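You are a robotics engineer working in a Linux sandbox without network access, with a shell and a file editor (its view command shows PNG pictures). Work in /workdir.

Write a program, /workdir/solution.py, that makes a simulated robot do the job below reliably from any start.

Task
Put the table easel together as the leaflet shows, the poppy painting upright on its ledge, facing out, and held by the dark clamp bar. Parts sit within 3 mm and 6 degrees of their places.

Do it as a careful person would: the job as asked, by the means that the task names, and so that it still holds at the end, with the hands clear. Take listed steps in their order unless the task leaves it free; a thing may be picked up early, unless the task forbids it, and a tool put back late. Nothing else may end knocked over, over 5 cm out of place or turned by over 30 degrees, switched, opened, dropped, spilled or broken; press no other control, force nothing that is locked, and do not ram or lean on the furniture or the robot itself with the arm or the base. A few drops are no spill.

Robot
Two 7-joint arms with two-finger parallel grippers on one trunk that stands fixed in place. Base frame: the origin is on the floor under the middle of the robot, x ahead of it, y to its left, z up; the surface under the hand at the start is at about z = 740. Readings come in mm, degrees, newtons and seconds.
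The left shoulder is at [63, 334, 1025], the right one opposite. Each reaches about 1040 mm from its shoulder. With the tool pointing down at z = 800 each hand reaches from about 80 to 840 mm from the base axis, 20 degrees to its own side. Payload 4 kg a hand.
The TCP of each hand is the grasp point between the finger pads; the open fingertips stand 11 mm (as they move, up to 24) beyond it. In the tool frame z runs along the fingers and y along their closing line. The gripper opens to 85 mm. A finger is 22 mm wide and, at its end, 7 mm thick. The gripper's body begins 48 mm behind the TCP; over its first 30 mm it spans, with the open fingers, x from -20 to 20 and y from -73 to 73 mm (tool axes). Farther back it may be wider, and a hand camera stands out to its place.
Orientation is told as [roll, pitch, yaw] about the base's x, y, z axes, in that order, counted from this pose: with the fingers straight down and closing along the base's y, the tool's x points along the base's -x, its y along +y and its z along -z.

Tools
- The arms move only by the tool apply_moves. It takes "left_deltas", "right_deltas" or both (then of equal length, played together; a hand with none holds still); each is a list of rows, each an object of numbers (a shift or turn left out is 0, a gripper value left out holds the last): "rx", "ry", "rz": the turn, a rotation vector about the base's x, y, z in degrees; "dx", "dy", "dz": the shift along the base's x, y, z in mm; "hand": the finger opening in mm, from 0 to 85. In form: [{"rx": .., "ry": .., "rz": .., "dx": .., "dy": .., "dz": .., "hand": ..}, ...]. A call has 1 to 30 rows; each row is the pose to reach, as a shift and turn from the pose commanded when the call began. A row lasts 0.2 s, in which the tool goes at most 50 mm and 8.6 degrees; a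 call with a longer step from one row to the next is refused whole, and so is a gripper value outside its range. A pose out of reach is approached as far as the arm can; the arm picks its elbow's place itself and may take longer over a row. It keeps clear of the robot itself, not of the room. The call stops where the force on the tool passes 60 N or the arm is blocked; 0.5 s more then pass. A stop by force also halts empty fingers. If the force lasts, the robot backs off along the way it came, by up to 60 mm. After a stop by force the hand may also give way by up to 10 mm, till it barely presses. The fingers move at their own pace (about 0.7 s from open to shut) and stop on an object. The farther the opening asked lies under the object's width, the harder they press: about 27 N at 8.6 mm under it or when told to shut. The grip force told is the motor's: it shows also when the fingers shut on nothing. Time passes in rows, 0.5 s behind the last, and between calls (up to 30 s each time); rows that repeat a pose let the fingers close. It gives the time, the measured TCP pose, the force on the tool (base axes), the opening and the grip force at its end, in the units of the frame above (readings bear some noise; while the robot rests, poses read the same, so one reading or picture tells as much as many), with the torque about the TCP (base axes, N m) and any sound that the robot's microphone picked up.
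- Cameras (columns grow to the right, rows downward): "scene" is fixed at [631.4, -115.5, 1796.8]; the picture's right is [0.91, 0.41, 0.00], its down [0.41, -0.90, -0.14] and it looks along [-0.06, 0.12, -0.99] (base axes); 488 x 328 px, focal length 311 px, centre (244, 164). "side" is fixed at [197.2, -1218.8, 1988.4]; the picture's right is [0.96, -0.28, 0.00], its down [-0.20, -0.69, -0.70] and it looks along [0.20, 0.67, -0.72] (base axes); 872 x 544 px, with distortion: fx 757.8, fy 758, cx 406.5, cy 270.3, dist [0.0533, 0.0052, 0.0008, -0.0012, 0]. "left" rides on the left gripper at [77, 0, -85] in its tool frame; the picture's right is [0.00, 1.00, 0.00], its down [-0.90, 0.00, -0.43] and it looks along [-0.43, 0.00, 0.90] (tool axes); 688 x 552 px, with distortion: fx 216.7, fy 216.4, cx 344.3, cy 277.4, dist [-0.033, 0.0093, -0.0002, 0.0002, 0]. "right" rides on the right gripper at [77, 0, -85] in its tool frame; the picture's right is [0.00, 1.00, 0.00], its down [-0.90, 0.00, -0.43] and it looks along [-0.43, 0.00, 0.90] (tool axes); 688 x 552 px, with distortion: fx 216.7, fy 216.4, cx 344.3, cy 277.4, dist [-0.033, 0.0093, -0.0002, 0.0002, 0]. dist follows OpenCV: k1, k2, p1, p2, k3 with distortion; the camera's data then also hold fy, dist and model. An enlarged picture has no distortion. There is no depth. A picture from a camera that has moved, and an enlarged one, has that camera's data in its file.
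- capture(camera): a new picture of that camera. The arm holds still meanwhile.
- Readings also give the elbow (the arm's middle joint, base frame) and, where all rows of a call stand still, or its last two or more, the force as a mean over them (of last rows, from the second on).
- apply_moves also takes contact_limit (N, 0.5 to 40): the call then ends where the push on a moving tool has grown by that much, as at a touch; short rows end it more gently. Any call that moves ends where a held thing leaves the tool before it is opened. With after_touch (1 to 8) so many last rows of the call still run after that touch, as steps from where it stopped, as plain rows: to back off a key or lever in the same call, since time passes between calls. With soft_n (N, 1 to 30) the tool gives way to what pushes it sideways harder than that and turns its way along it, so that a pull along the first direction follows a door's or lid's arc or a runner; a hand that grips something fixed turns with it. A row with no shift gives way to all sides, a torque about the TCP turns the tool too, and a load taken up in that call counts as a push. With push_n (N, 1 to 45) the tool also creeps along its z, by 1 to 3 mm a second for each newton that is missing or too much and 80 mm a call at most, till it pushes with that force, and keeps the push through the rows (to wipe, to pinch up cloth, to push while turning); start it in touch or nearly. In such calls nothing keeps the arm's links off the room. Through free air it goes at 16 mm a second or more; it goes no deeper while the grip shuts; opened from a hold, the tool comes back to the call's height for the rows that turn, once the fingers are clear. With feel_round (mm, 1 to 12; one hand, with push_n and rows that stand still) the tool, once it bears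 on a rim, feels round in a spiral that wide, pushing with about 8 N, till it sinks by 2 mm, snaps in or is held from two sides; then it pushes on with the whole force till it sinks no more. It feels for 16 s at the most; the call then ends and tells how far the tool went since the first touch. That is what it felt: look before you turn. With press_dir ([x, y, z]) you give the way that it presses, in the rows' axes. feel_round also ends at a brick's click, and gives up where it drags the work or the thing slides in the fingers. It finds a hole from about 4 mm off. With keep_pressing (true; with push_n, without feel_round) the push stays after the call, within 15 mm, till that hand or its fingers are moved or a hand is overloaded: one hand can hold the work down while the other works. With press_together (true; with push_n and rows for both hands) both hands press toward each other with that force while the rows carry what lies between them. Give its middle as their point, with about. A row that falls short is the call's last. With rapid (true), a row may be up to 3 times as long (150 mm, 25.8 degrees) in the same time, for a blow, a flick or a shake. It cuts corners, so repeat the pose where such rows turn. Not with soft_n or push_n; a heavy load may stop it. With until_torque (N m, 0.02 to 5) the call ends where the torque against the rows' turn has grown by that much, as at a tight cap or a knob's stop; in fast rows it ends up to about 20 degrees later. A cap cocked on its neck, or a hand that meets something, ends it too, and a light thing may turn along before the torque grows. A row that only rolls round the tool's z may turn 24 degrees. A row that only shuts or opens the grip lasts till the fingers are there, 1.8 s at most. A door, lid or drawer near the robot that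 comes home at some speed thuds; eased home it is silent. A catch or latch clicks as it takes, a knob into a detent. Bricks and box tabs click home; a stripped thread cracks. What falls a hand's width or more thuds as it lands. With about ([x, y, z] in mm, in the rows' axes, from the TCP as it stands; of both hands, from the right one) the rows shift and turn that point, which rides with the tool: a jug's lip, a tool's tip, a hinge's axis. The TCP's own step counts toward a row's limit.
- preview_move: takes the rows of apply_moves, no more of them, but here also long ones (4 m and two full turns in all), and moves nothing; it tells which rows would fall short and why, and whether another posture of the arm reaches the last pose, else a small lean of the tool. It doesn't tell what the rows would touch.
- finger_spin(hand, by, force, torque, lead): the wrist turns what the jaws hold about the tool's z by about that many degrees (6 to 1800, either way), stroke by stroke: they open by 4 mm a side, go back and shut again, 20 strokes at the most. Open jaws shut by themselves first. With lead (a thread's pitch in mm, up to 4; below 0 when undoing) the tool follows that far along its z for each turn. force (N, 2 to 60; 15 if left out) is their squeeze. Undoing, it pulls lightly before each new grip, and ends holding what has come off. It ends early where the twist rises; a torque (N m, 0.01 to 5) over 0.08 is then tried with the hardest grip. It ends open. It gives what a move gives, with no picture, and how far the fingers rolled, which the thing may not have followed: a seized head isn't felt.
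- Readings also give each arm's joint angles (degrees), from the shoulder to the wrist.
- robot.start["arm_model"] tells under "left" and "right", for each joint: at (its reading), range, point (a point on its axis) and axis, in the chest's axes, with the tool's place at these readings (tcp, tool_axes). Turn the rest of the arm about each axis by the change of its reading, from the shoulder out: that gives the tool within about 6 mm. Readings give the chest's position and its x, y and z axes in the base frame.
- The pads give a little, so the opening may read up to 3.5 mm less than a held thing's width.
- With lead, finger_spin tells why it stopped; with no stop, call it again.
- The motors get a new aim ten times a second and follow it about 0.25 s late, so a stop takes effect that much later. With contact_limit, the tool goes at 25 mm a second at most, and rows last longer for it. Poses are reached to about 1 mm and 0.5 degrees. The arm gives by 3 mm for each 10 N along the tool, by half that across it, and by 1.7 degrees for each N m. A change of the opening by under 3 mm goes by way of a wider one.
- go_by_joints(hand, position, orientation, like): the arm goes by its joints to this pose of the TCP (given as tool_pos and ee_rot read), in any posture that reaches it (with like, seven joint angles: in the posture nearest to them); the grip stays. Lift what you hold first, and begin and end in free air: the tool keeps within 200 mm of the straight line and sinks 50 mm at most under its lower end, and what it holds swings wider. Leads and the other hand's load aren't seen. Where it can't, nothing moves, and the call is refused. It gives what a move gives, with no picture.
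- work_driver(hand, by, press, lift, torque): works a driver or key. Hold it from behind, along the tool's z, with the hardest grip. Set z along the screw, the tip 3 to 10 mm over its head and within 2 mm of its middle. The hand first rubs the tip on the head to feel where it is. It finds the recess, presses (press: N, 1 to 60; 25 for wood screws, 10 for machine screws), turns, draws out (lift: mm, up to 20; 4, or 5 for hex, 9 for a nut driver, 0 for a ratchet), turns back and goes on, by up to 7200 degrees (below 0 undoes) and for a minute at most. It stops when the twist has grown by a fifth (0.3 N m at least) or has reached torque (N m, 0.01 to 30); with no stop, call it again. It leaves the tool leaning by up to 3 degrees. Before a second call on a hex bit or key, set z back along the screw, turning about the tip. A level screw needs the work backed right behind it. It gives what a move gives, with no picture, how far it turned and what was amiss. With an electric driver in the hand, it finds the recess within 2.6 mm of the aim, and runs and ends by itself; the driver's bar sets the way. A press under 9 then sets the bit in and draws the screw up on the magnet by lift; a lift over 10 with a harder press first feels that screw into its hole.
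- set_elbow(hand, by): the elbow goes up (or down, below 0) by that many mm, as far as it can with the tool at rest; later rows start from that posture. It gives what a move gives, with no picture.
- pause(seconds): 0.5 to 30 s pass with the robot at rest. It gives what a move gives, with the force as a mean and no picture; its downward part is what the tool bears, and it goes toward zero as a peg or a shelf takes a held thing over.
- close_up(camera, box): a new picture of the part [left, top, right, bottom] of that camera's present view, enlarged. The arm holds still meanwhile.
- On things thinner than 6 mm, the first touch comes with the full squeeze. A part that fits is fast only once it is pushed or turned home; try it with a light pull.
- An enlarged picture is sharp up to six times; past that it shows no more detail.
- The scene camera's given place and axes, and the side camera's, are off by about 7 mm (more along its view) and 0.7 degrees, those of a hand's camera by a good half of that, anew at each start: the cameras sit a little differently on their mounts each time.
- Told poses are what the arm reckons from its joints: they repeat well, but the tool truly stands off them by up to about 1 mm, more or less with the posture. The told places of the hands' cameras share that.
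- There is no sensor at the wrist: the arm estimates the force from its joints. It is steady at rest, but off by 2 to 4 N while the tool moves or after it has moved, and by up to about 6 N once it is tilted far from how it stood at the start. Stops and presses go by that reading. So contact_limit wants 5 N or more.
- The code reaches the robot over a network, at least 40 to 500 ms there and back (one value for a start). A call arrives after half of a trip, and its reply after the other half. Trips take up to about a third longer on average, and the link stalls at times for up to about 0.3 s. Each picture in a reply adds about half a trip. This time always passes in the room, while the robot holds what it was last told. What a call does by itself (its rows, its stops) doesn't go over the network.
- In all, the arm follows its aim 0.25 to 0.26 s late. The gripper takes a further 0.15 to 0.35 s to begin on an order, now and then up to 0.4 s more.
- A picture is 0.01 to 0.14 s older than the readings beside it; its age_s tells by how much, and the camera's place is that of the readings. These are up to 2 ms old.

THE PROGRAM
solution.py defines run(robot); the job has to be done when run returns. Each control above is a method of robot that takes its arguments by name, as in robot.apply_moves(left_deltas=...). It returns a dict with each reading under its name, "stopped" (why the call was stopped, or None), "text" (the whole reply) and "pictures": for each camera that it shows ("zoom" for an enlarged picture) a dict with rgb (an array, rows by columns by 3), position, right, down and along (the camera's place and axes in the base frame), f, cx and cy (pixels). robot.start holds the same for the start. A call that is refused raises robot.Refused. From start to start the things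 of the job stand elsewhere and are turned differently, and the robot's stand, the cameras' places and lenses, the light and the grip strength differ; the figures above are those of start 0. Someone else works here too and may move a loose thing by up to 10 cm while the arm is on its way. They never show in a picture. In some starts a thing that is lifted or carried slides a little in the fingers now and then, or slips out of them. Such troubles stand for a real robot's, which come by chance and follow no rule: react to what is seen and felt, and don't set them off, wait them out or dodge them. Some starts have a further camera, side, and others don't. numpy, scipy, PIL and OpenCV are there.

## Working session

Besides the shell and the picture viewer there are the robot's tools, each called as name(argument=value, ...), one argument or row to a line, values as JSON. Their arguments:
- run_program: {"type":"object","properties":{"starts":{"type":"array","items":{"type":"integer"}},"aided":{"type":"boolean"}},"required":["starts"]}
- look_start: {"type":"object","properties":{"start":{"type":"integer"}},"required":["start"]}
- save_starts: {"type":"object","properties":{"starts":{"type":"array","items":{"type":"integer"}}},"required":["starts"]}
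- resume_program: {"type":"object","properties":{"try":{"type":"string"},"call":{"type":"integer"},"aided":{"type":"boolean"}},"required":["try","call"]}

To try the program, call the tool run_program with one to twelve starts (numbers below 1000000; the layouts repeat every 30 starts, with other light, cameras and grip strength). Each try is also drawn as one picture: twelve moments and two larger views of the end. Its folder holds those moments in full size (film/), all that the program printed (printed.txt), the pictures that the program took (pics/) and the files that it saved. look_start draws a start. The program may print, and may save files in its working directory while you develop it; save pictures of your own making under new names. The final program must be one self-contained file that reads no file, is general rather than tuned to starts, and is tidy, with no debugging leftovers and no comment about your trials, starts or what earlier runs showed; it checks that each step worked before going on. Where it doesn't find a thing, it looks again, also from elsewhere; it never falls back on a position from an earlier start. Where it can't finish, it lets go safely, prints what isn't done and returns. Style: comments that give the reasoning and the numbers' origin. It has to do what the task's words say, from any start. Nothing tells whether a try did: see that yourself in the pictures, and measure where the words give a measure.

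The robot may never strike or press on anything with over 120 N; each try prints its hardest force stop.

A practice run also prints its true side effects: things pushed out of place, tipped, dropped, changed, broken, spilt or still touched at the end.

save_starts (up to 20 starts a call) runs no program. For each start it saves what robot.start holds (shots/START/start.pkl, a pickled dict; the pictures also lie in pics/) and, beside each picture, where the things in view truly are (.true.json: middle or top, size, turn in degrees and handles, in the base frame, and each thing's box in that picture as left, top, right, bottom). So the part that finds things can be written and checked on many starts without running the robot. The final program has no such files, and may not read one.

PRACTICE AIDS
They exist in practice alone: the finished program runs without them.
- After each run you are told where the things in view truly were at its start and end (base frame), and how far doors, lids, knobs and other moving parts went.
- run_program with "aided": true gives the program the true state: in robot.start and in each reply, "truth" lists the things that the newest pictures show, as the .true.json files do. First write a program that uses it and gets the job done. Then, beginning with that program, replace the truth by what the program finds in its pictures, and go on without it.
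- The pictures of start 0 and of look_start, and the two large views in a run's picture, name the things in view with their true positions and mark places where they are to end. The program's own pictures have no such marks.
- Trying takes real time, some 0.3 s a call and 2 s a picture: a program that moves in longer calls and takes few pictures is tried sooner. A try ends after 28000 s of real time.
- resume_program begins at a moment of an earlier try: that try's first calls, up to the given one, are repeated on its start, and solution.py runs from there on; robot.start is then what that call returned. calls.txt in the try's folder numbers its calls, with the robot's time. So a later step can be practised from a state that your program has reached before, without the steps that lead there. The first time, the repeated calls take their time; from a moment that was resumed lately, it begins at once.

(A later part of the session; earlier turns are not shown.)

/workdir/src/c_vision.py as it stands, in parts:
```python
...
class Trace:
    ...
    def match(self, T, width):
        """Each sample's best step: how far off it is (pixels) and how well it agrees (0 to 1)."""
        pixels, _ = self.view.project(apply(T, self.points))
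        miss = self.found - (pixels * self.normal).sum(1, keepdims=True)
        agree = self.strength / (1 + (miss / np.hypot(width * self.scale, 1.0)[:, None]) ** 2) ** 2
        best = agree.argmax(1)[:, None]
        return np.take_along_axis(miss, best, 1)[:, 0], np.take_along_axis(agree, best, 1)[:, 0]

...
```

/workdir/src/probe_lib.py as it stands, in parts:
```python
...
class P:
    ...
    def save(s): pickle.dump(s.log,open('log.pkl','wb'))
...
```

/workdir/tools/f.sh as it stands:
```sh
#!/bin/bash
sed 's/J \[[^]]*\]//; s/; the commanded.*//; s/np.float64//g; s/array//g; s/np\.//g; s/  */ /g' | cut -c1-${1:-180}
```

```bash
cd /workdir && cat src/c_vision.py
```

```text
# ---------------------------------------------------------------------------
# Seeing: shapes are fitted to the edges in the hand cameras' pictures
# ---------------------------------------------------------------------------

MOUNT_DOUBT = [4] * 3 + [0.8] * 3  # how far a camera sits off its told place
POSTURE_DOUBT = [0.3] * 3 + [0.07] * 3  # how far the arm's reckoning changes from posture to posture

# What is known of a thing beforehand: its pose, with six deviations (own axes) about a pivot.
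# A rider goes along with the first thing of a fit, and its deviations are its play on that.
Guess = collections.namedtuple("Guess", "shape pose doubt pivot rider", defaults=[False])
# What the pictures say: its pose, the share of its outline that they bear out, and the samples in view.
Sighting = collections.namedtuple("Sighting", "pose support samples")
SEEN = 0.68  # a true fit has this share of its outline borne out, a chance one less
SURE = 0.93  # with this share there is no need to look for a better one
SCATTER = (qmc.Halton(6, scramble=False).random(1000) - 0.5) * 3.5  # evenly spread, with a deviation of 1


def best_of(sightings):
    return max(filter(None, sightings), key=lambda sighting: sighting.support, default=None)


class View:
    """One picture by a hand's camera; blockers are the hands' (shape, pose) when it was taken."""

    def __init__(self, picture, hand, blockers):
        self.f, self.centre = picture["f"], np.array([picture["cx"], picture["cy"]]) - 0.5
        rgb = np.asarray(picture["rgb"])
        if "dist" in picture:
            ideal = np.array([[self.f, 0, self.centre[0]], [0, self.f, self.centre[1]], [0, 0, 1]])
            lens = ideal.copy()
            lens[1, 1] = picture["fy"]
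            rgb = cv2.undistort(rgb, lens, np.asarray(picture["dist"], float), None, ideal)
        self.rgb = cv2.GaussianBlur(rgb.astype(np.float32), (0, 0), 0.7)
        self.size = np.array(rgb.shape[1::-1])
        # The camera's axes are told more finely than the tool's angles.
        axes = Rotation.from_matrix(np.c_[picture["right"], picture["down"], picture["along"]]).as_matrix()
        self.tool = pose(axes @ MOUNT[:3, :3].T, hand.at[:3, 3])
        self.hand, self.blockers, self.jitter = hand, blockers, np.zeros(6)
        self.place()

    def place(self):
        self.camera = moved(self.tool @ self.hand.mount, self.jitter)

    def project(self, points):
        """Pixel positions and depths."""
        local = apply(inv(self.camera), points)
        return local[..., :2] / np.maximum(local[..., 2:], 1) * self.f + self.centre, local[..., 2]

    def contains(self, pixels, depth):
        return (depth > 30) & ((pixels > 4) & (pixels < self.size - 5)).all(-1)

    def colours(self, pixels):
        return cv2.remap(self.rgb, pixels.astype(np.float32), None, cv2.INTER_LINEAR, borderMode=cv2.BORDER_REPLICATE)


def visible_edges(view, shape, T, others):
    """The edge samples that should show: their numbers, their places on the shape, and which are outlines."""
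    eye = apply(inv(T), view.camera[:3, 3])
    sight = unit(eye - shape.points)
    facing1, facing2 = (sight * shape.normal1).sum(1), (sight * shape.normal2).sum(1)
    bend = (shape.normal1 * shape.normal2).sum(1)
    outline = facing1 * facing2 <= 0
    crease = (np.minimum(facing1, facing2) > 0.12) & (bend < 0.6)
    which = np.nonzero(np.where(shape.is_rim, facing1 > 0.25, outline | crease)
                       & (np.abs((sight * shape.tangents).sum(1)) < 0.985)
                       & view.contains(*view.project(apply(T, shape.points))))[0]
    which = which[~shape.hides(shape.points[which], eye, -0.15)]
    for things, grown in ((others, -0.15), (view.blockers, 1.0)):
        for other, O in things:
            rel = inv(O) @ T
            which = which[~other.hides(apply(rel, shape.points[which]), apply(rel, eye), grown)]
    # A rounded edge shows inside the sharp one: at the tangent if an outline, else mid-way round.
    middle = (shape.normal1 + shape.normal2)[which]
    across = unit(np.cross(sight[which], shape.tangents[which]))
    across *= np.sign((across * middle).sum(1, keepdims=True))
    out = np.where(outline[which, None], across, unit(middle))
    points = shape.points[which] + shape.rounding[which, None] * (out - middle / (1 + bend[which, None]))
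    return which, points, (outline | shape.is_rim)[which]


class Trace:
    """A shape's edges in one view, with the colour steps found across each, within reach mm."""

    def __init__(self, view, shape, T, others, reach):
        self.view = view
        which, self.points, self.outline = visible_edges(view, shape, T, others)
        if not len(which):
            return
        pixels, depth = view.project(apply(T, self.points))
        along = unit(view.project(apply(T, self.points + shape.tangents[which]))[0] - pixels)
        self.normal = along[:, ::-1] * (1, -1)
        self.scale = view.f / depth  # pixels a mm
        span = int(np.clip(reach * np.median(self.scale), 3, 90)) + 2
        steps = np.arange(-span, span + 1)
        line = pixels[:, None] + steps[:, None] * self.normal[:, None]
        profile = sum(view.colours(line + k * along[:, None]) for k in (-1.5, 0, 1.5)) / 3
        slope = np.linalg.norm(profile[:, 2:] - profile[:, :-2], axis=2) / 2
        before, here, after = slope[:, :-2], slope[:, 1:-1], slope[:, 2:]
        # Steps count by contrast, so that edges in the shade weigh as much as lit ones.
        contrast = here / (profile[:, 2:-2].mean(2) + 60)
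        peaks = np.where((here >= before) & (here > after), contrast, 0)
        best = np.argsort(-peaks, axis=1)[:, :5]
        fine = steps[2:-2] + 0.5 * (before - after) / np.minimum(before - 2 * here + after, -1e-6)
        self.found = np.take_along_axis(fine, best, 1) + (pixels * self.normal).sum(1, keepdims=True)
        self.strength = np.clip((np.take_along_axis(peaks, best, 1) - 0.02) / 0.06, 0, 1)
        # The samples of one edge share their errors: a long edge counts by the root of its length.
        edge = shape.edge[which]
        self.weight = np.where(self.outline, 1.0, 0.25) / np.sqrt(np.bincount(edge)[edge])

    def match(self, T, width):
        """Each sample's best step: how far off it is (pixels) and how well it agrees (0 to 1)."""
        pixels, _ = self.view.project(apply(T, self.points))
        miss = self.found - (pixels * self.normal).sum(1, keepdims=True)
        agree = self.strength / (1 + (miss / np.hypot(width * self.scale, 1.0)[:, None]) ** 2) ** 2
        best = agree.argmax(1)[:, None]
        return np.take_along_axis(miss, best, 1)[:, 0], np.take_along_axis(agree, best, 1)[:, 0]

    def equations(self, T, pivot, width):
        """Weighted slopes and misses, for small moves of the thing, of this view and of the camera on its mount."""
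        camera, tool_axes = self.view.camera, self.view.tool[:3, :3]
        miss, agree = self.match(T, width)
        points = apply(T, self.points)
        local = apply(inv(camera), points)
        slope = np.c_[self.normal, -(self.normal * local[:, :2]).sum(1) / local[:, 2]]
        slope = slope * self.scale[:, None] @ camera[:3, :3].T  # pixels a mm, base axes
        spin, sway = (np.radians(np.cross(arm, slope)) for arm in (points - apply(T, pivot), camera[:3, 3] - points))
        weight = np.sqrt(self.weight * agree) / np.hypot(0.7, 0.3 * width * self.scale)
        return np.c_[slope, spin, -slope, sway, -slope @ tool_axes, sway @ tool_axes] * weight[:, None], miss * weight


def belief(miss, doubt, axes=np.eye(3), slopes=np.eye(6)):
    """Weighted slopes and misses that draw a pose to where it is believed to be."""
    weights = np.kron(np.eye(2), axes.T) / np.asarray(doubt, float)[:, None]
    return weights @ slopes, weights @ miss


def beliefs(guesses, poses):
    """For each guess: which poses it bears on, and its equations."""
    for i, (guess, T) in enumerate(zip(guesses, poses)):
        believed, drag = guess.pose @ shift(*guess.pivot), np.eye(6) * guess.rider
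        if guess.rider:
            believed = poses[0] @ inv(guesses[0].pose) @ believed
            drag[:3, 3:] = np.radians(np.cross(np.eye(3), believed[:3, 3] - apply(poses[0], guesses[0].pivot))).T
        miss = gap(T @ shift(*guess.pivot), believed)
        yield [i, 0], belief(miss, guess.doubt, believed[:3, :3], np.c_[np.eye(6), -drag])


def least_squares(terms, count):
    """Small moves for so many poses, from terms that each give some poses' numbers and their equations."""
    H, b = np.zeros((6 * count, 6 * count)), np.zeros(6 * count)
    for numbers, (slopes, misses) in terms:
        index = (6 * np.array(numbers)[:, None] + np.arange(6)).ravel()
        slopes = slopes[:, :len(index)]
        np.add.at(H, np.ix_(index, index), slopes.T @ slopes)
        np.add.at(b, index, slopes.T @ misses)
    return np.linalg.solve(H, b).reshape(-1, 6)


def fit(views, guesses, others, reach, calibrated=()):
    """Fits the guessed things, up to reach mm off, to the views; others only hide them.

    Robust least squares over the things' poses, a small shift of each view and the camera
    mounts of the hands that are to be calibrated. Gives a Sighting for each guess.
    """
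    poses = [guess.pose for guess in guesses]
    number = {each: len(guesses) + k for k, each in enumerate([*views, *calibrated])}
    for width in [w for w in (16, 8, 4, 2) if w <= reach] + [1.0, 0.5]:
        placed = [(guess.shape, T) for guess, T in zip(guesses, poses)]
        traces = [(i, Trace(view, *placed[i], others + placed[:i] + placed[i + 1:], 1.5 * width + 0.5))
                  for i in range(len(guesses)) for view in views]
        traces = [(i, trace) for i, trace in traces if len(trace.points)]
        for _ in range(4):
            terms = list(beliefs(guesses, poses))
            terms += [([number[view]], belief(-view.jitter, POSTURE_DOUBT)) for view in views]
            terms += [([number[hand]], belief(gap(hand.mount, MOUNT), MOUNT_DOUBT)) for hand in calibrated]
            terms += [([i] + [number[each] for each in (trace.view, trace.view.hand) if each in number],
                       trace.equations(poses[i], guesses[i].pivot, width)) for i, trace in traces]
            step = least_squares(terms, len(guesses) + len(number))
            poses = [moved(T @ shift(*guess.pivot), g) @ inv(shift(*guess.pivot))
                     for guess, T, g in zip(guesses, poses, step)]
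            for hand in calibrated:
                hand.mount = moved(hand.mount, step[number[hand]])
            for view in views:
                view.jitter = view.jitter + step[number[view]]
                view.place()
    sightings = []
    for i, T in enumerate(poses):
        borne_out, total, samples = 0.0, 1e-9, 0
        for trace in (trace for k, trace in traces if k == i):
            weight = trace.weight * trace.outline
            borne_out += weight @ (trace.match(T, 1.0)[1] > 0.2)
            total, samples = total + weight.sum(), samples + trace.outline.sum()
        sightings.append(Sighting(T, borne_out / total, samples))
    DEV.fitted(views, guesses, others, sightings, None)  #DEV
    for view in views:
        view.jitter = np.zeros(6)
        view.place()
    return sightings


def edge_maps(view, blur, known):
    """For eight directions of an edge's normal: how strong a colour step lies within blur pixels.

    Steps that the known things account for are left out.
    """
    explained = np.zeros(view.rgb.shape[:2], np.uint8)
    for shape, T in known:
        which, points, _ = visible_edges(view, shape, T, [thing for thing in known if thing[1] is not T])
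        ends = [view.project(apply(T, points + way * shape.tangents[which]))[0] for way in (-2, 2)]
        cv2.polylines(explained, np.stack(ends, 1).round().astype(np.int32), False, 1, 3)
    dx, dy = (cv2.Sobel(view.rgb, cv2.CV_32F, *order, scale=1 / 8) for order in ((1, 0), (0, 1)))
    light = view.rgb.mean(2) + 60
    maps = []
    for angle in np.arange(8) * np.pi / 8:
        across = np.linalg.norm(dx * np.cos(angle) + dy * np.sin(angle), axis=2)
        along = np.linalg.norm(dy * np.cos(angle) - dx * np.sin(angle), axis=2)
        strength = np.clip(((across - 1.5 * along) / light - 0.02) / 0.08, 0, 1).astype(np.float32)
        strength[explained > 0] = 0
        spread = cv2.dilate(strength, cv2.getStructuringElement(cv2.MORPH_ELLIPSE, (2 * int(blur / 2) + 1,) * 2))
        maps.append(cv2.GaussianBlur(spread, (0, 0), blur / 2))
    return np.array(maps)


def edge_score(view, maps, points, tangents):
    """How well rows of edge samples fall on the maps' steps; out of view they count as chance would."""
    pixels, depth = view.project(points)
    ahead = view.project(points + tangents)[0] - pixels
    way = np.round(np.arctan2(ahead[..., 0], -ahead[..., 1]) * 8 / np.pi).astype(int) % 8
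    cell = np.clip(pixels.round().astype(int), 0, view.size - 1)
    return np.where(view.contains(pixels, depth), maps[way, cell[..., 1], cell[..., 0]], 0.15).mean(-1)


def likeliest(views, shape, expected, candidates, known, count=3):
    """Coarse search among poses in which a shape shows much the same edges as in the expected one."""
    candidates, scores = np.array(candidates), np.zeros(len(candidates))
    axes, places = candidates[:, :3, :3].transpose(0, 2, 1), candidates[:, None, :3, 3]
    for view in views:
        which, _, outline = visible_edges(view, shape, expected, known)
        which = which[outline][::max(1, outline.sum() // 80)]
        if len(which) > 10:
            depth = np.median(view.project(apply(expected, shape.points[which]))[1])
            maps = edge_maps(view, max(1.5, 1.5 * view.f / depth), known)
            scores += edge_score(view, maps, shape.points[which] @ axes + places, shape.tangents[which] @ axes)
    corners, found = shape.corners @ axes + places, []
    for _ in range(count):
        best = scores.argmax()
        found.append(candidates[best])
        scores[np.linalg.norm(corners - corners[best], axis=2).max(1) < 4] = -1
    return found


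def locate(views, guess, others, candidates=()):
    """The best sighting of one thing. A fit may lock onto neighbouring edges, so a poor one is begun anew.

    That is with a wider reach, and from the likeliest of many poses: within the guess's doubt, and those given.
    """
    first = fit(views, [guess], others, 4)[0]
    if first.support > SURE or first.samples < 20:
        return first
    about = guess.pose @ shift(*guess.pivot)
    spread = [about @ moved(np.eye(4), g) @ inv(shift(*guess.pivot)) for g in SCATTER * guess.doubt]
    starts = likeliest(views, guess.shape, guess.pose, spread + list(candidates), others)
    second = best_of(fit(views, [guess], others, 16) + [fit(views, [guess._replace(pose=T)], others, 2)[0] for T in starts])
    return second if second.support > first.support + 0.03 else first  # these may stray: they must do clearly better


def wooden(rgb):
    """Wood, even dark or overexposed, is a quarter redder than blue; the table and the board are not."""
    return rgb[..., 0] > 1.22 * rgb[..., 2] + 4


def likely_poses(views, shape, stance, area, known, count):
    """Coarse search for a shape that rests on one side (stance) in a level area (its corners), at any yaw.

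    Compares the edges of its upper faces with the first view's on a grid; the best places then
    slide along that view's rays, and all the views choose their height.
    """
    upward = np.maximum(shape.normal1 @ stance[2, :3], shape.normal2 @ stance[2, :3])
    sideways = np.minimum(shape.normal1 @ stance[2, :3], shape.normal2 @ stance[2, :3])
    # The painting is so thin that its whole outline shows, and its slate edge hardly stands out from the board.
    which = np.nonzero((upward > 0.1) & (sideways < 0.1) | (shape is PAINTING) & (shape.points[:, 0] < -4.9))[0]
    which = which[::max(1, len(which) // 60)]
    corners = apply(stance, shape.corners)
    low, high = corners.min(0), corners.max(0)
    top = np.r_[(low + high)[:2] / 2, high[2]]
    points, tangents = apply(stance, shape.points[which]) - top, shape.tangents[which] @ stance[:3, :3].T
    pitch = np.clip(shape.radius / 20, 2.5, 10)
    maps = [edge_maps(view, max(1.5, 0.8 * pitch * view.f / view.project(area.mean(0))[1]), known) for view in views]

    def score(v, spots, yaw):
        return edge_score(views[v], maps[v], spots[:, None] + apply(turn(z=yaw), points), apply(turn(z=yaw), tangents))

    xs, ys = (np.arange(area[:, k].min(), area[:, k].max(), pitch) for k in (0, 1))
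    spots = np.array([(x, y, area[0, 2] + high[2] - low[2]) for x in xs for y in ys])
    spots = spots[views[0].contains(*views[0].project(spots))]
    if shape is not PAINTING:
        columns, rows = views[0].project(spots)[0].round().astype(int).T
        spots = spots[wooden(views[0].rgb[rows, columns])]
    if not len(spots):
        return []
    yaws = np.arange(0, 360, 5 if shape.radius > 50 else 15)
    scores = np.array([score(0, spots, yaw) for yaw in yaws])
    found = []
    while len(found) < 6 * count and scores.max() > 0.15:
        y, s = np.unravel_index(scores.argmax(), scores.shape)
        scores[np.ix_(np.abs((yaws - yaws[y] + 180) % 360 - 180) <= 2 * yaws[1],
                      np.linalg.norm(spots - spots[s], axis=1) < 2.5 * pitch)] = 0
        ray = views[0].camera[:3, 3] - spots[s]
        rises = np.arange(-12, 41, 3.0)
        slid = spots[s] + rises[:, None] * ray / ray[2]
        joint = np.mean([score(v, slid, yaws[y]) for v in range(len(views))], 0) - np.abs(rises) / 1000
        found.append((joint.max(), shift(*slid[joint.argmax()]) @ turn(z=yaws[y]) @ shift(*-top) @ stance))
    return [T for _, T in sorted(found, key=lambda entry: -entry[0])[:count]]
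```

```bash
cd /workdir && cat tools/replay.py; OMP_NUM_THREADS=1 python3 tools/replay.py 034_start26 calib 2>&1 | tools/f.sh 200 | tail -5; ls -t v | head -5
```

```text
# replay.py runprefix [from=call] [tags...]: replays a logged run offline with the present sources; draws the tagged fits to v/
import sys
args=sys.argv[1:]
exec(open('/workdir/tools/dev.py').read())
folder=(glob.glob(f'/workdir/runs/{args[0]}') or glob.glob(f'/workdir/runs/{args[0]}*'))[0]
if 'own' in args:
    exec(open(folder+'/solution.py').read()); RESUME=STOP=None
for f in glob.glob('/workdir/v/r_*.png'): os.remove(f)
def draw(tag):
    if not any(tag.startswith(a) or a=='all' for a in args[1:]): return
    views,guesses,others,sightings,H,cams,jit=DEV.last
    ims=[]
    for v,c in zip(views,cams):
        old=v.camera; v.camera=c
        ims.append(overlay(v,[(g.shape,s.pose) for g,s in zip(guesses,sightings)],others,1,f'{DEV.rec.n} {tag}'))
        v.camera=old
    mont(ims,2 if len(ims)!=3 else 3,f'/workdir/v/r_{DEV.rec.n:03d}_{tag}.png')
DEV.draw=draw
LOG=pickle.load(open(folder+'/log.pkl','rb'))
for a in args:
    if a.startswith('from='):
        states=pickle.load(open(folder+'/states.pkl','rb'))
        n=max(k for k in states if k<=int(a[5:])); k=LOG['state']['n'] if LOG['state'] else 0; i=1
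        while k<n: k+=not isinstance(LOG['calls'][i][2],str); i+=1
        LOG=dict(calls=[('start',{},states[n]['start'])]+LOG['calls'][i:],state=states[n])
class Off:
    offline=LOG
    class Refused(Exception): pass
if os.environ.get("PATCH"): exec(open(os.environ["PATCH"]).read())
run(Off())
 #38 t=66.6 r apply [372.7, -117.0, 1107.6] [0.0, 0.1, -179.9] F [0.1, 0.8, 0.7] o 85.3 0.1 
base [(0.92, 542), (0.92, 542), (0.4, 542), (0.3, 425)] [578.5 61.01 758.56]
Not done: left post, right post, left peg, right peg, ledge, painting, clamp bar, top rail (the views of the base don't agree).
 #41 t=73.5 r apply [443.1, -404.2, 1098.1] [0.1, 0.0, 135.0] F [-1.3, -0.9, 1.2] o 85.3 0.1 
cpu 21 real 19
r_036_calib.png
r_024_calib.png
r_012_calib.png
a.png
b.png
```

View /workdir/v/r_012_calib.png

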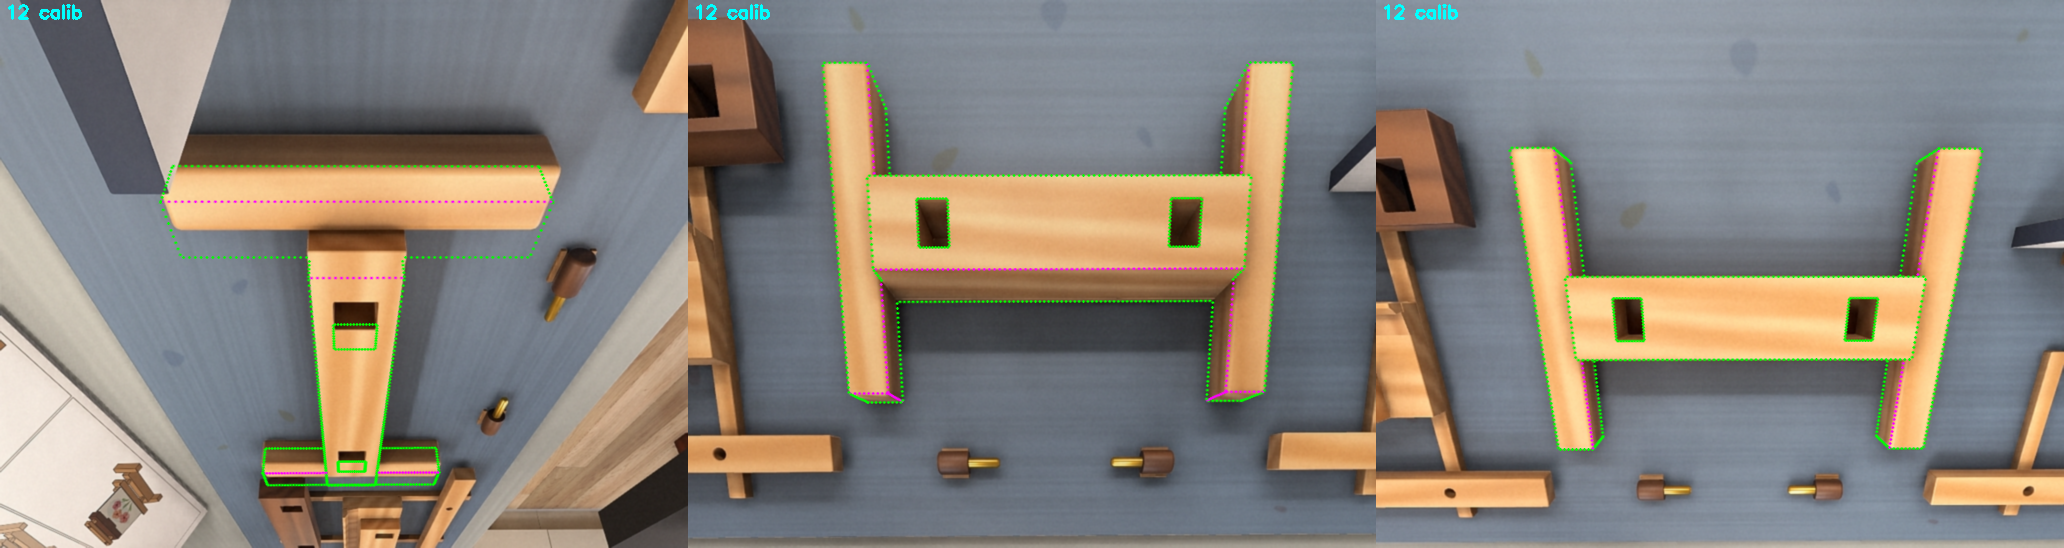

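```bash
cd /workdir && n=$(grep -n "INSPECT clamp" runs/034_start23/dev.txt | cut -d: -f1); grep "found top" runs/034_start23/dev.txt | tools/f.sh; tail -n +$n runs/034_start23/dev.txt | tools/f.sh 190 | grep -v "moved\|cand\|  rel" | head -80
```

```text
found top rail [ 350.19 -148.67 747.86] [ 0.64 5.46 -3.21] (0.98, 427) err [-1.81 2.33 0.86]
INSPECT clamp bar 301 (([-0.31, -0.13, -0.43, 0.01, 1.18, 0.08]), True_)
CHECKPOINT 301 cpu 125
 #303 t=682.8 l apply [441.2, 405.5, 1088.2] [0.2, -0.1, 135.1] F [-1.0, -2.2, -0.1] o 54.5 0.0 
 #304 t=685.0 l apply [441.2, 405.5, 1088.2] [0.2, -0.1, 135.1] F [-0.7, -2.5, -0.8] o 85.2 0.2 
 #306 t=690.7 r apply [443.7, -404.3, 1087.7] [0.4, -0.1, 134.9] F [-1.5, 2.9, 0.4] o 85.2 0.1 
The top rail: there is no way to take it.
 #308 t=697.7 r apply [267.0, -72.0, 1055.4] [0.2, -0.1, 90.1] F [0.0, 1.3, -1.2] o 85.2 0.0 
 #311 t=702.0 r apply [433.6, -72.1, 1055.0] [0.4, 0.0, 90.2] F [-0.2, 1.3, -1.8] o 85.2 0.0 
board [518.64 114.69 748.41] 0.89 591
review base [524.18 114.23 766.86] [0.35 0.15 0.2 ] (0.95, 156) err [-0.82 0.23 -0.14]
review top rail [ 350.45 -151.34 747.91] [-0.13 5.74 -3.15] (0.95, 440) err [-1.55 -0.34 0.91]
 #314 t=707.4 r apply [443.9, -404.2, 1088.1] [0.4, -0.3, 90.4] F [0.9, 4.0, -0.5] o 85.2 0.1 
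 #316 t=713.8 r apply [355.0, -212.1, 828.3] [5.9, 0.2, 87.0] F [-0.4, 3.4, 0.2] o 29.3 0.0 
aside [0. 0. 1.] 0 3 3 0 [-8.49 8.49 0. 0. 0. 0. ]
pick top rail [ 350.62 -150.49 747.52] [-0.13 5. -3.17] (1.0, 220) err [-1.38 0.51 0.52]
 #318 t=716.4 r apply [353.2, -211.4, 813.2] [5.2, 0.1, 87.1] F [1.1, 0.2, 1.2] o 29.3 0.0 
 #319 t=719.3 r apply [350.9, -211.0, 771.6] [4.8, -0.1, 87.0] F [-0.5, 1.0, 6.6] o 29.5 1.0 {'contact_limit': 10}
The top rail: the fingers met something on their way.
 #320 t=721.9 r apply [354.7, -211.0, 828.7] [5.2, 0.1, 87.1] F [0.2, 3.0, 0.0] o 29.3 0.0 
 #322 t=725.9 r apply [267.6, -73.8, 1055.3] [0.5, -0.3, 90.3] F [-1.1, 1.3, -1.2] o 29.3 0.0 
 #325 t=730.1 r apply [433.7, -73.9, 1055.0] [0.5, -0.4, 90.3] F [-0.1, 1.7, 0.7] o 29.3 0.0 
board [518.49 114.78 748.41] 0.91 598
review base [524. 114.3 766.9] [0.36 0.17 0.2 ] (0.96, 158) err [-1. 0.3 -0.1]
review top rail [ 350.44 -151.53 747.83] [-0.28 5.14 -3.19] (0.95, 440) err [-1.56 -0.53 0.83]
 #328 t=735.8 r apply [444.2, -404.2, 1088.1] [0.4, 0.0, 90.0] F [1.4, 3.3, -0.5] o 29.3 0.1 
 #329 t=738.2 r apply [444.2, -404.2, 1088.2] [0.3, 0.0, 90.0] F [1.3, 3.2, -0.6] o 85.2 0.2 
 #331 t=745.1 r apply [354.8, -211.5, 828.7] [5.2, 0.2, 87.1] F [1.4, 1.5, -1.1] o 29.3 0.1 
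aside [0. 0. 1.] 0 3 3 0 [-8.49 8.49 0. 0. 0. 0. ]
pick top rail [ 350.91 -150.44 747.46] [-0.11 4.46 -3.2 ] (1.0, 220) err [-1.09 0.56 0.46]
 #333 t=747.7 r apply [352.7, -210.9, 812.9] [4.6, 0.1, 86.7] F [1.4, 3.0, 0.7] o 29.3 0.1 
 #334 t=751.0 r apply [350.3, -210.5, 772.6] [4.2, -0.1, 86.6] F [-1.7, 3.6, 1.8] o 29.3 0.1 {'contact_limit': 10} stopped in row 10 (right hand): the force on the tool changed by as much as
 #335 t=752.4 r apply [352.1, -210.8, 771.8] [3.8, 0.0, 86.5] F [-0.3, 1.9, 9.3] o 30.0 0.9 {'contact_limit': 10}
The top rail: the fingers met something on their way.
 #336 t=755.0 r apply [354.3, -209.9, 827.2] [4.5, 0.3, 86.6] F [-1.5, 1.4, -1.3] o 29.3 0.1 
 #338 t=758.9 r apply [267.9, -73.7, 1054.1] [0.1, -0.2, 90.0] F [0.0, 2.5, -2.3] o 29.3 0.1 
 #341 t=763.2 r apply [434.5, -73.5, 1053.9] [0.1, -0.2, 90.0] F [-0.5, 1.7, 0.1] o 29.3 0.1 
board [518.58 114.93 748.41] 0.91 596
review base [523.91 114.27 766.97] [0.32 0.29 0.25] (0.96, 158) err [-1.09 0.27 -0.03]
review top rail [ 350.93 -151.48 747.65] [-0.26 4.18 -2.96] (0.93, 440) err [-2.07 -0.48 0.65]
 #344 t=768.8 r apply [444.2, -404.1, 1088.0] [0.0, 0.1, 90.2] F [0.0, 2.4, -0.2] o 29.3 0.2 
 #345 t=771.1 r apply [444.2, -404.0, 1088.0] [0.0, 0.1, 90.2] F [0.6, 2.7, -1.3] o 84.7 0.0 
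The top rail: there is no way to take it.
 #347 t=777.9 r apply [268.1, -74.4, 1053.8] [0.1, 0.3, 90.2] F [1.5, 1.5, -0.3] o 84.7 0.1 
 #350 t=782.2 r apply [434.9, -74.8, 1054.4] [0.1, 0.2, 90.2] F [-1.2, 2.8, -0.3] o 84.7 0.1 
board [518.66 114.75 748.41] 0.92 585
review base [523.86 114.16 767. ] [0.35 0.36 0.29] (0.94, 157) err [-1.14 0.16 0. ]
review top rail [ 350.78 -151.69 747.73] [ 0.24 5.6 -2.92] (0.96, 440) err [-2.22 -0.69 0.73]
 #353 t=788.8 r apply [444.1, -403.6, 1087.9] [0.0, 0.1, 90.2] F [0.2, 0.8, -1.2] o 84.7 0.0 
The top rail: there is no way to take it.
 #355 t=796.2 r apply [267.3, -74.9, 1054.1] [0.1, 0.3, 90.2] F [-0.9, 1.0, -1.4] o 84.7 0.1 
 #358 t=800.4 r apply [434.4, -74.9, 1054.5] [0.1, 0.2, 90.2] F [0.1, 3.7, -0.4] o 84.7 0.0 
board [518.64 114.64 748.41] 0.92 582
review base [523.81 114.05 766.99] [0.37 0.27 0.27] (0.96, 159) err [-1.19 0.05 -0.01]
review top rail [ 350.73 -151.85 747.72] [-0.09 5.82 -2.98] (0.95, 440) err [-2.27 -0.85 0.72]
 #361 t=805.9 r apply [444.1, -403.9, 1087.9] [0.0, 0.1, 90.2] F [-1.1, 0.7, 0.6] o 84.7 0.1 
The top rail: there is no way to take it.
 #363 t=812.8 r apply [268.0, -75.0, 1054.1] [0.0, -0.1, 90.0] F [0.7, 1.2, 0.2] o 84.7 0.1 
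 #366 t=817.0 r apply [434.3, -75.5, 1054.1] [0.0, -0.1, 90.0] F [-0.2, 0.5, -0.6] o 84.7 0.0 
board [518.89 114.55 748.41] 0.92 596
review base [523.96 113.91 766.94] [0.34 0.33 0.28] (0.95, 157) err [-1.04 -0.09 -0.06]
review top rail [ 350.87 -151.97 747.58] [-0.21 6.02 -2.97] (0.96, 440) err [-2.13 -0.97 0.58]
 #369 t=822.4 r apply [443.4, -404.1, 1087.7] [0.0, -0.2, 90.0] F [1.2, 3.3, -1.1] o 84.7 0.1 
 #371 t=828.8 r apply [355.8, -218.7, 827.9] [5.8, 0.3, 87.3] F [-0.4, 0.6, -1.5] o 28.8 0.0 
aside [0. 0. 1.] 0 2 3 0 [-8.49 8.49 0. 0. 0. 0. ]
pick top rail [ 350.88 -150.49 747.53] [-0.15 5.29 -3.01] (1.0, 220) err [-2.12 0.51 0.53]
 #373 t=831.4 r apply [353.5, -217.4, 812.8] [5.4, 0.6, 86.8] F [1.0, 3.1, 0.7] o 28.8 0.0 
 #374 t=834.4 r apply [349.5, -217.4, 768.0] [5.2, 0.3, 86.8] F [0.3, 0.3, 0.0] o 28.8 0.1 {'contact_limit': 10}
 #375 t=836.8 r apply [349.5, -217.4, 768.2] [5.2, 0.3, 86.8] F [0.4, 0.8, 0.3] o 24.5 36.1 
 #376 t=839.4 r apply [349.4, -217.8, 812.9] [5.2, 0.3, 86.9] F [0.2, 0.0, -2.5] o 24.5 35.9 
 #378 t=841.9 r apply [341.5, -210.9, 813.1] [5.9, 0.5, 86.8] F [0.8, 1.9, 0.1] o 24.5 35.4 
 #379 t=844.9 r apply [341.5, -210.8, 768.5] [5.9, 0.5, 86.8] F [-0.1, 2.7, -0.3] o 24.5 35.4 {'contact_limit': 10}
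 #380 t=846.9 r apply [341.5, -210.8, 768.5] [5.9, 0.5, 87.3] F [0.5, 2.1, -0.5] o 35.3 0.0 
 #381 t=849.5 r apply [347.7, -210.1, 827.6] [5.8, 0.5, 87.3] F [0.5, 1.2, -1.4] o 35.3 0.1 
The top rail: it had to be set down otherwise first.
 #383 t=853.4 r apply [260.1, -67.2, 1054.5] [0.1, 0.1, 90.0] F [1.3, 2.1, 0.3] o 35.3 0.0 
 #386 t=857.6 r apply [426.9, -67.0, 1054.1] [0.1, 0.1, 90.0] F [-1.1, 2.9, -0.3] o 35.3 0.0 
board [518.6 114.67 748.41] 0.9 581
review base [523.84 114. 766.99] [0.28 0.23 0.25] (0.96, 158) err [-1.16 0. -0.01]
review top rail [ 341.56 -145.11 747.8 ] [-0.14 6.34 -2.38] (0.92, 440) err [-1.44 -1.11 0.8 ]
 #389 t=867.7 r apply [349.3, -172.6, 826.0] [6.3, -11.5, 86.6] F [0.8, 3.7, -0.5] o 37.9 0.0 
```

```bash
cd /workdir && n=$(grep -n "INSPECT clamp" runs/034_start24/dev.txt | cut -d: -f1); tail -n +$n runs/034_start24/dev.txt | tools/f.sh 230 | grep -v "moved\|cand\|  rel" | head -30; grep -B12 -A14 "no longer lies" runs/034_start24/dev.txt | grep -v "moved\|cand\|  rel\|   #" | tools/f.sh
```

```text
INSPECT clamp bar 322 (([-0.3 , -0.13, -0.52, -0.01, 1.52, -0.11]), True_)
CHECKPOINT 322 cpu 172
 #324 t=664.7 l apply [438.8, 405.3, 1088.0] [0.2, 0.0, -89.9] F [0.7, 1.8, -1.5] o 54.4 0.1 
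 #325 t=666.7 l apply [438.8, 405.3, 1088.0] [0.2, 0.0, -89.9] F [0.0, 1.2, -1.2] o 85.3 0.0 
 #327 t=673.4 r apply [647.0, -331.2, 835.8] [-7.6, -0.4, 94.7] F [0.5, -1.7, -0.1] o 29.2 0.2 
grasp top rail 1 2 0
pick top rail [ 654. -299.65 755.2 ] [ 0.31 -7.09 4.59] (0.97, 215) err [1. 0.35 0.2 ]
 #329 t=675.4 r apply [648.1, -330.2, 821.1] [-7.1, -0.2, 94.7] F [0.4, -1.2, 0.1] o 29.2 0.0 
 #330 t=678.4 r apply [653.7, -329.7, 782.7] [-7.0, -0.2, 94.8] F [1.0, -1.4, -0.3] o 29.2 0.0 {'contact_limit': 10} stopped in row 11 (right hand): the force on the tool changed by as much as was asked
 #331 t=679.7 r apply [655.0, -329.9, 779.1] [-7.3, -0.2, 94.7] F [3.7, 0.3, 3.5] o 29.2 0.1 {'contact_limit': 10}
The top rail: the fingers met something on their way.
 #332 t=682.1 r apply [646.1, -330.7, 835.8] [-7.1, -0.2, 94.7] F [-0.1, -1.3, -1.9] o 29.2 0.1 
 #334 t=685.5 r apply [570.6, -222.9, 1054.1] [-0.2, 0.1, 90.1] F [1.0, -1.3, -0.6] o 29.2 0.1 
 #337 t=688.7 r apply [681.5, -222.7, 1061.8] [-0.2, 0.1, 90.1] F [-0.3, -0.6, -0.8] o 29.2 0.1 
board [570.04 -84.77 748.11] 0.93 700
review base [576.46 -84.13 766.88] [ 0.65 0.32 -0.32] (0.89, 196) err [ 0.46 0.87 -0.12]
review top rail [ 653.65 -299.86 755.33] [ 0.26 -5.78 4.67] (1.0, 376) err [0.65 0.14 0.33]
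 #340 t=695.0 r apply [649.9, -352.2, 834.2] [-6.4, -21.8, 96.8] F [0.9, -0.8, -0.5] o 29.2 0.0 
grasp top rail 2 4 2
pick top rail [ 653.48 -299.92 755.1 ] [ 0.16 -5.03 4.58] (0.98, 216) err [0.48 0.08 0.1 ]
 #342 t=697.0 r apply [651.5, -346.0, 820.4] [-5.9, -22.0, 96.6] F [-0.8, -2.8, 1.2] o 29.2 0.0 
 #343 t=699.9 r apply [654.6, -329.2, 779.9] [-5.4, -21.7, 96.6] F [2.5, -2.8, 1.4] o 29.2 0.0 {'contact_limit': 10}
 #344 t=701.6 r apply [653.4, -328.6, 779.7] [-5.3, -21.8, 96.5] F [0.2, -1.1, 2.3] o 24.4 32.7 
 #345 t=704.0 r apply [653.6, -329.5, 823.6] [-5.4, -21.7, 96.6] F [0.3, -2.1, -2.4] o 24.4 32.5 
 #347 t=709.6 r apply [573.6, -113.6, 1071.0] [0.0, -22.1, 90.0] F [0.0, -2.1, -1.1] o 24.4 32.8 
 #349 t=715.2 l apply [394.3, -85.9, 1023.2] [32.2, 0.1, -115.0] F [-2.3, 0.2, -2.7] o 85.3 0.0 
 rel [-1.67 0.44 48.07 0.43 3.58 1.26]
 #353 t=719.0 r apply [572.4, -114.2, 1047.0] [-3.7, -21.8, 89.9] F [0.4, -2.0, -0.2] o 24.4 32.6 
 rel [-0.14 -0.14 24.05 0. 0.48 -0.23]
 #357 t=722.6 r apply [572.6, -114.0, 1036.1] [-4.2, -21.7, 90.1] F [0.2, -1.0, -1.2] o 24.4 32.2 
aside [-1. -0. -0.] 180 3 3 None False
posture change right 9.672676728135428 [ 11.35 10.46 28.17 88.06 -4.95 82.72 -72.95]
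aside [0. 0. 1.] 180 3 3 11 [-14.04 -59.37 -11. 21.81 125.4 127.28]
pick peg [ 466.25 -143.34 763.32] [-90.77 5.32 -5.17] (0.39, 70) err [ 1.25 -7.34 8.32]
The right peg: it no longer lies where it was seen.
board [571.1 -84.83 748.11] 0.85 413
review base [577.24 -85.62 766.73] [ 0.34 -0.01 -0.37] (0.92, 661) err [ 1.24 0.38 -0.27]
review ledge [542.29 169.9 770.73] [0.07 0.02 0. ] (0.0, 0) err [ 0.29 -0.1 0.73]
review painting [ 615.54 -324.96 808.63] [ -0.15 -0.12 179.85] (0.97, 189) err [0.54 0.04 0.63]
review clamp bar [688.95 192.92 757.86] [ 8.62 7.03 -94.03] (0.0, 0) err [ 0.95 -0.08 -1.14]
review top rail [ 654.54 -299.83 755.3 ] [ 0.69 -7.46 4.8 ] (0.91, 190) err [1.54 0.17 0.3 ]
board [570.95 -84.91 748.11] 0.94 112
```

```bash
cd /workdir; grep "cand peg\|found peg" runs/034_start24/dev.txt | tools/f.sh | head -50; OMP_NUM_THREADS=1 python3 tools/replay.py 034_start23 from=301 pick 2>&1 | tail -1; ls v/r_*
```

```text
 cand peg [ 465.22 -136.04 752.27] 1.0 58 -2.8
 cand peg [465.18 -32.62 751.4 ] 0.97 148 -3.8
 cand peg [ 462.27 -136.6 750.28] 0.81 154 -4.0
 cand peg [ 469.77 -135.91 752.65] 0.74 177 -3.4
found peg [465.18 -32.62 751.4 ] [-0.46 -2.16 -1.35] (0.97, 148) err [ 0.18 1.38 -3.6 ]
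 cand peg [ 465.22 -136.04 752.27] 1.0 58 -2.8
 cand peg [ 462.27 -136.6 750.28] 0.81 154 -4.0
 cand peg [ 469.77 -135.91 752.65] 0.74 177 -3.4
 cand peg [ 465.7 -153.61 749.74] 0.57 148 -4.0
 cand peg [ 465.38 -135.88 753.06] 0.95 46 -2.0
 cand peg [ 463.7 -137.21 746.85] 0.89 51 -4.0
 cand peg [ 469.77 -135.91 752.65] 0.74 177 -3.4
 cand peg [465.14 -32.64 751.52] 0.96 150 -3.9
 cand peg [ 464.1 -130.79 744.99] 0.8 64 -13.5
 cand peg [ 464.1 -130.79 744.99] 0.8 64 -13.5
 cand peg [ 464.1 -130.79 744.99] 0.8 64 -13.5
 cand peg [ 464.1 -130.79 744.99] 0.8 64 -13.5
 cand peg [ 464.52 -144.94 764.93] 0.88 171 -1.7
 cand peg [ 464.52 -144.94 764.93] 0.88 171 -1.7
 cand peg [ 464.52 -144.94 764.93] 0.88 171 -1.7
 cand peg [ 464.52 -144.94 764.93] 0.88 171 -1.7
found peg [ 464.52 -144.94 764.93] [ -2.34 -133.61 120.42] (0.88, 171) err [-0.48 -8.94 9.93]
 cand peg [ 466. -135.95 753.62] 0.94 194 -1.5
 cand peg [ 466.56 -135.21 741.27] 1.0 4 -5.8
 cand peg [ 465.67 -117.7 755.52] 0.38 196 -0.3
 cand peg [ 472.32 -137.83 746.11] 0.0 16 -4.0
found peg [ 466. -135.95 753.62] [ 2.99 2.16 179.53] (0.94, 194) err [ 1. 0.05 -1.38]
cpu 35 real 34
v/r_317_pick.png
v/r_332_pick.png
v/r_372_pick.png
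v/r_390_pick.png
```

```bash
cd /workdir && python3 -c "
from PIL import Image
a=Image.open('v/r_317_pick.png'); print(a.size); a.crop((0,0,688,552)).resize((1376,1104)).save('v/a.png')"; OMP_NUM_THREADS=1 timeout 500 python3 tools/replay.py 034_start24 scene 2>&1 | tail -1; ls v/r_*
```

```text
(1376, 548)
cpu 134 real 133
v/r_046_scene.png
v/r_054_scene.png
v/r_174_scene.png
v/r_180_scene.png
v/r_338_scene.png
```

View /workdir/v/a.png

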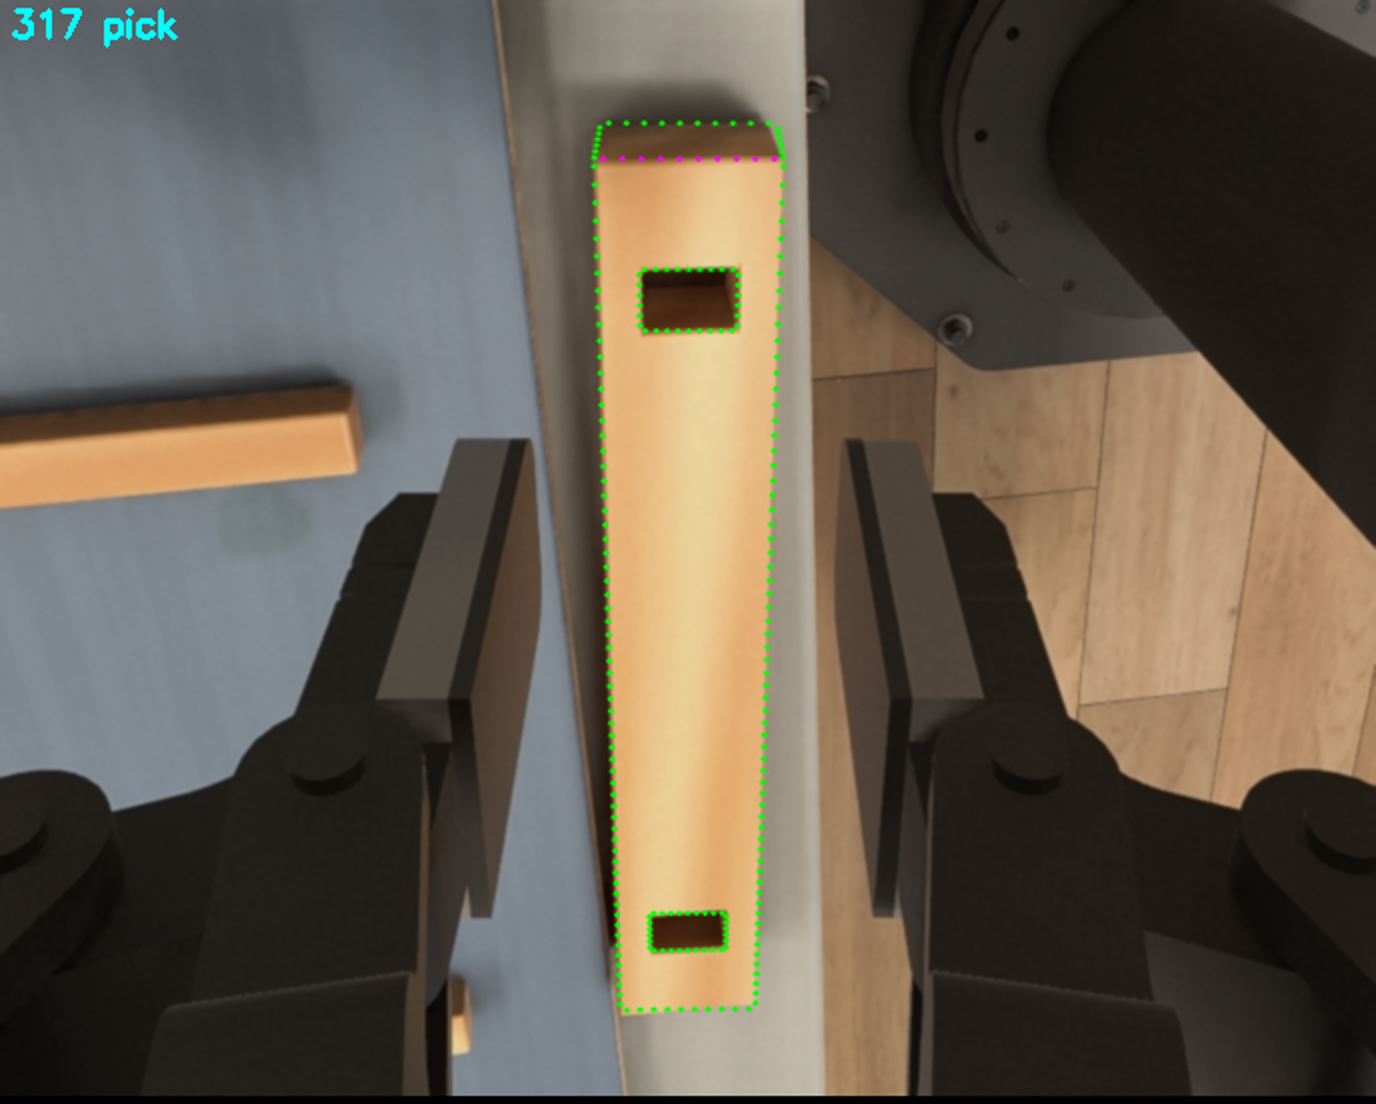

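```bash
cd /workdir && cat > /tmp/roll.py <<'E'
import glob,re,numpy as np
from scipy.spatial.transform import Rotation as R
rows={}
for f in sorted(glob.glob('/workdir/runs/0[23]*/dev.txt')):
    if f.split('/')[3][:3]<'027': continue
    seen=set()
    for l in open(f):
        m=re.match(r'(found|pick) (top rail|clamp bar|ledge) \[(.*?)\] \[(.*?)\] \((.*?),.*err \[(.*?)\]',l)
        if m and (m[1],m[2]) not in seen:
            seen.add((m[1],m[2]))
            c,r,e=(np.array(m[i].split(),float) for i in (3,4,6))
            M=R.from_rotvec(r,degrees=True).as_matrix()
            rows.setdefault((m[2],int(f.split('start')[1].split('/')[0]),f.split('/')[3][:3]),[]).append(f"{np.degrees(np.arcsin(M[2,0])):5.1f}/{np.degrees(np.arcsin(M[2,1])):4.1f} z{c[2]-e[2]:.0f}" )
for n in ('top rail','clamp bar'):
    print(n); print(' | '.join(f"{k[1]}: {v[0]}" for k,v in sorted(rows.items()) if k[0]==n))
print('ledge', [v[0].split('z')[0] for k,v in sorted(rows.items()) if k[0]=='ledge' and abs(float(v[0].split('/')[0]))>0.7])
E
python3 /tmp/roll.py
```

```text
top rail
0:   1.1/-0.3 z763 | 1:   0.2/ 0.2 z755 | 3:   0.5/ 0.1 z755 | 4:  18.0/-2.6 z754 | 5:  28.1/-0.5 z752 | 6:   0.1/-0.2 z755 | 7:   1.0/-3.2 z760 | 8:   0.3/ 4.6 z761 | 9:   6.0/-0.1 z747 | 10:   1.5/-0.2 z763 | 11:   0.9/-0.2 z763 | 12:  -0.3/-4.9 z761 | 13:   1.9/-0.0 z763 | 14:  -0.0/-0.2 z763 | 15:   1.4/-0.0 z763 | 16: -58.9/-1.6 z755 | 16:  -2.7/-0.3 z755 | 17:  -1.1/-5.2 z762 | 17:  -1.0/-5.4 z762 | 18:   3.4/ 0.4 z755 | 18:   0.1/ 0.3 z755 | 19:  -0.8/-0.1 z763 | 19:   1.0/ 0.2 z763 | 19:  -0.9/-0.2 z763 | 20:   0.1/-0.4 z755 | 21:   0.1/-4.0 z761 | 21:  -0.3/ 4.0 z761 | 21:  -0.3/ 4.0 z761 | 22:   2.1/-0.1 z763 | 23:  -5.5/ 0.5 z747 | 24:   8.0/ 0.8 z755 | 25:  23.6/ 0.3 z759 | 27:  -0.8/ 4.9 z760 | 28: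 -13.5/-1.0 z752 | 29:  -1.6/-0.5 z763
clamp bar
0: -10.1/ 2.5 z762 | 1: -12.4/ 2.2 z763 | 3:   2.2/ 0.4 z763 | 4: -11.0/ 3.8 z760 | 5:   0.1/ 0.1 z763 | 6:  -1.3/-2.6 z763 | 7:  -8.4/ 0.6 z760 | 8:  -0.5/ 1.3 z763 | 9: -11.4/ 0.1 z759 | 10:  -9.5/-4.6 z759 | 11:  -9.9/-0.2 z759 | 12:  -0.7/-1.6 z763 | 13: -10.1/ 4.8 z759 | 14:   0.4/-2.2 z763 | 15:   0.2/-0.5 z763 | 16:  -9.2/-2.4 z760 | 16:  -9.1/-2.3 z760 | 17:  -9.4/ 0.6 z759 | 17:  -9.9/ 0.4 z759 | 18:   0.9/-1.5 z763 | 18:   1.0/-1.5 z763 | 19: -11.2/ 0.0 z759 | 19: -11.2/ 0.1 z759 | 19: -10.9/-0.1 z759 | 20:  -9.7/-0.1 z759 | 21:  -9.5/-0.4 z759 | 21:  -9.6/-0.4 z759 | 21:  -9.4/-0.4 z759 | 22: -10.1/ 0.0 z759 | 23:   1.2/-0.1 z763 | 24:  -9.9/ 0.6 z759 | 25:  -7.3/-1.5 z761 | 27: -10.2/ 0.5 z759 | 28:   0.4/ 0.4 z763 | 29:  -9.7/-0.1 z759
ledge ['  1.3/-5.9 ']
```

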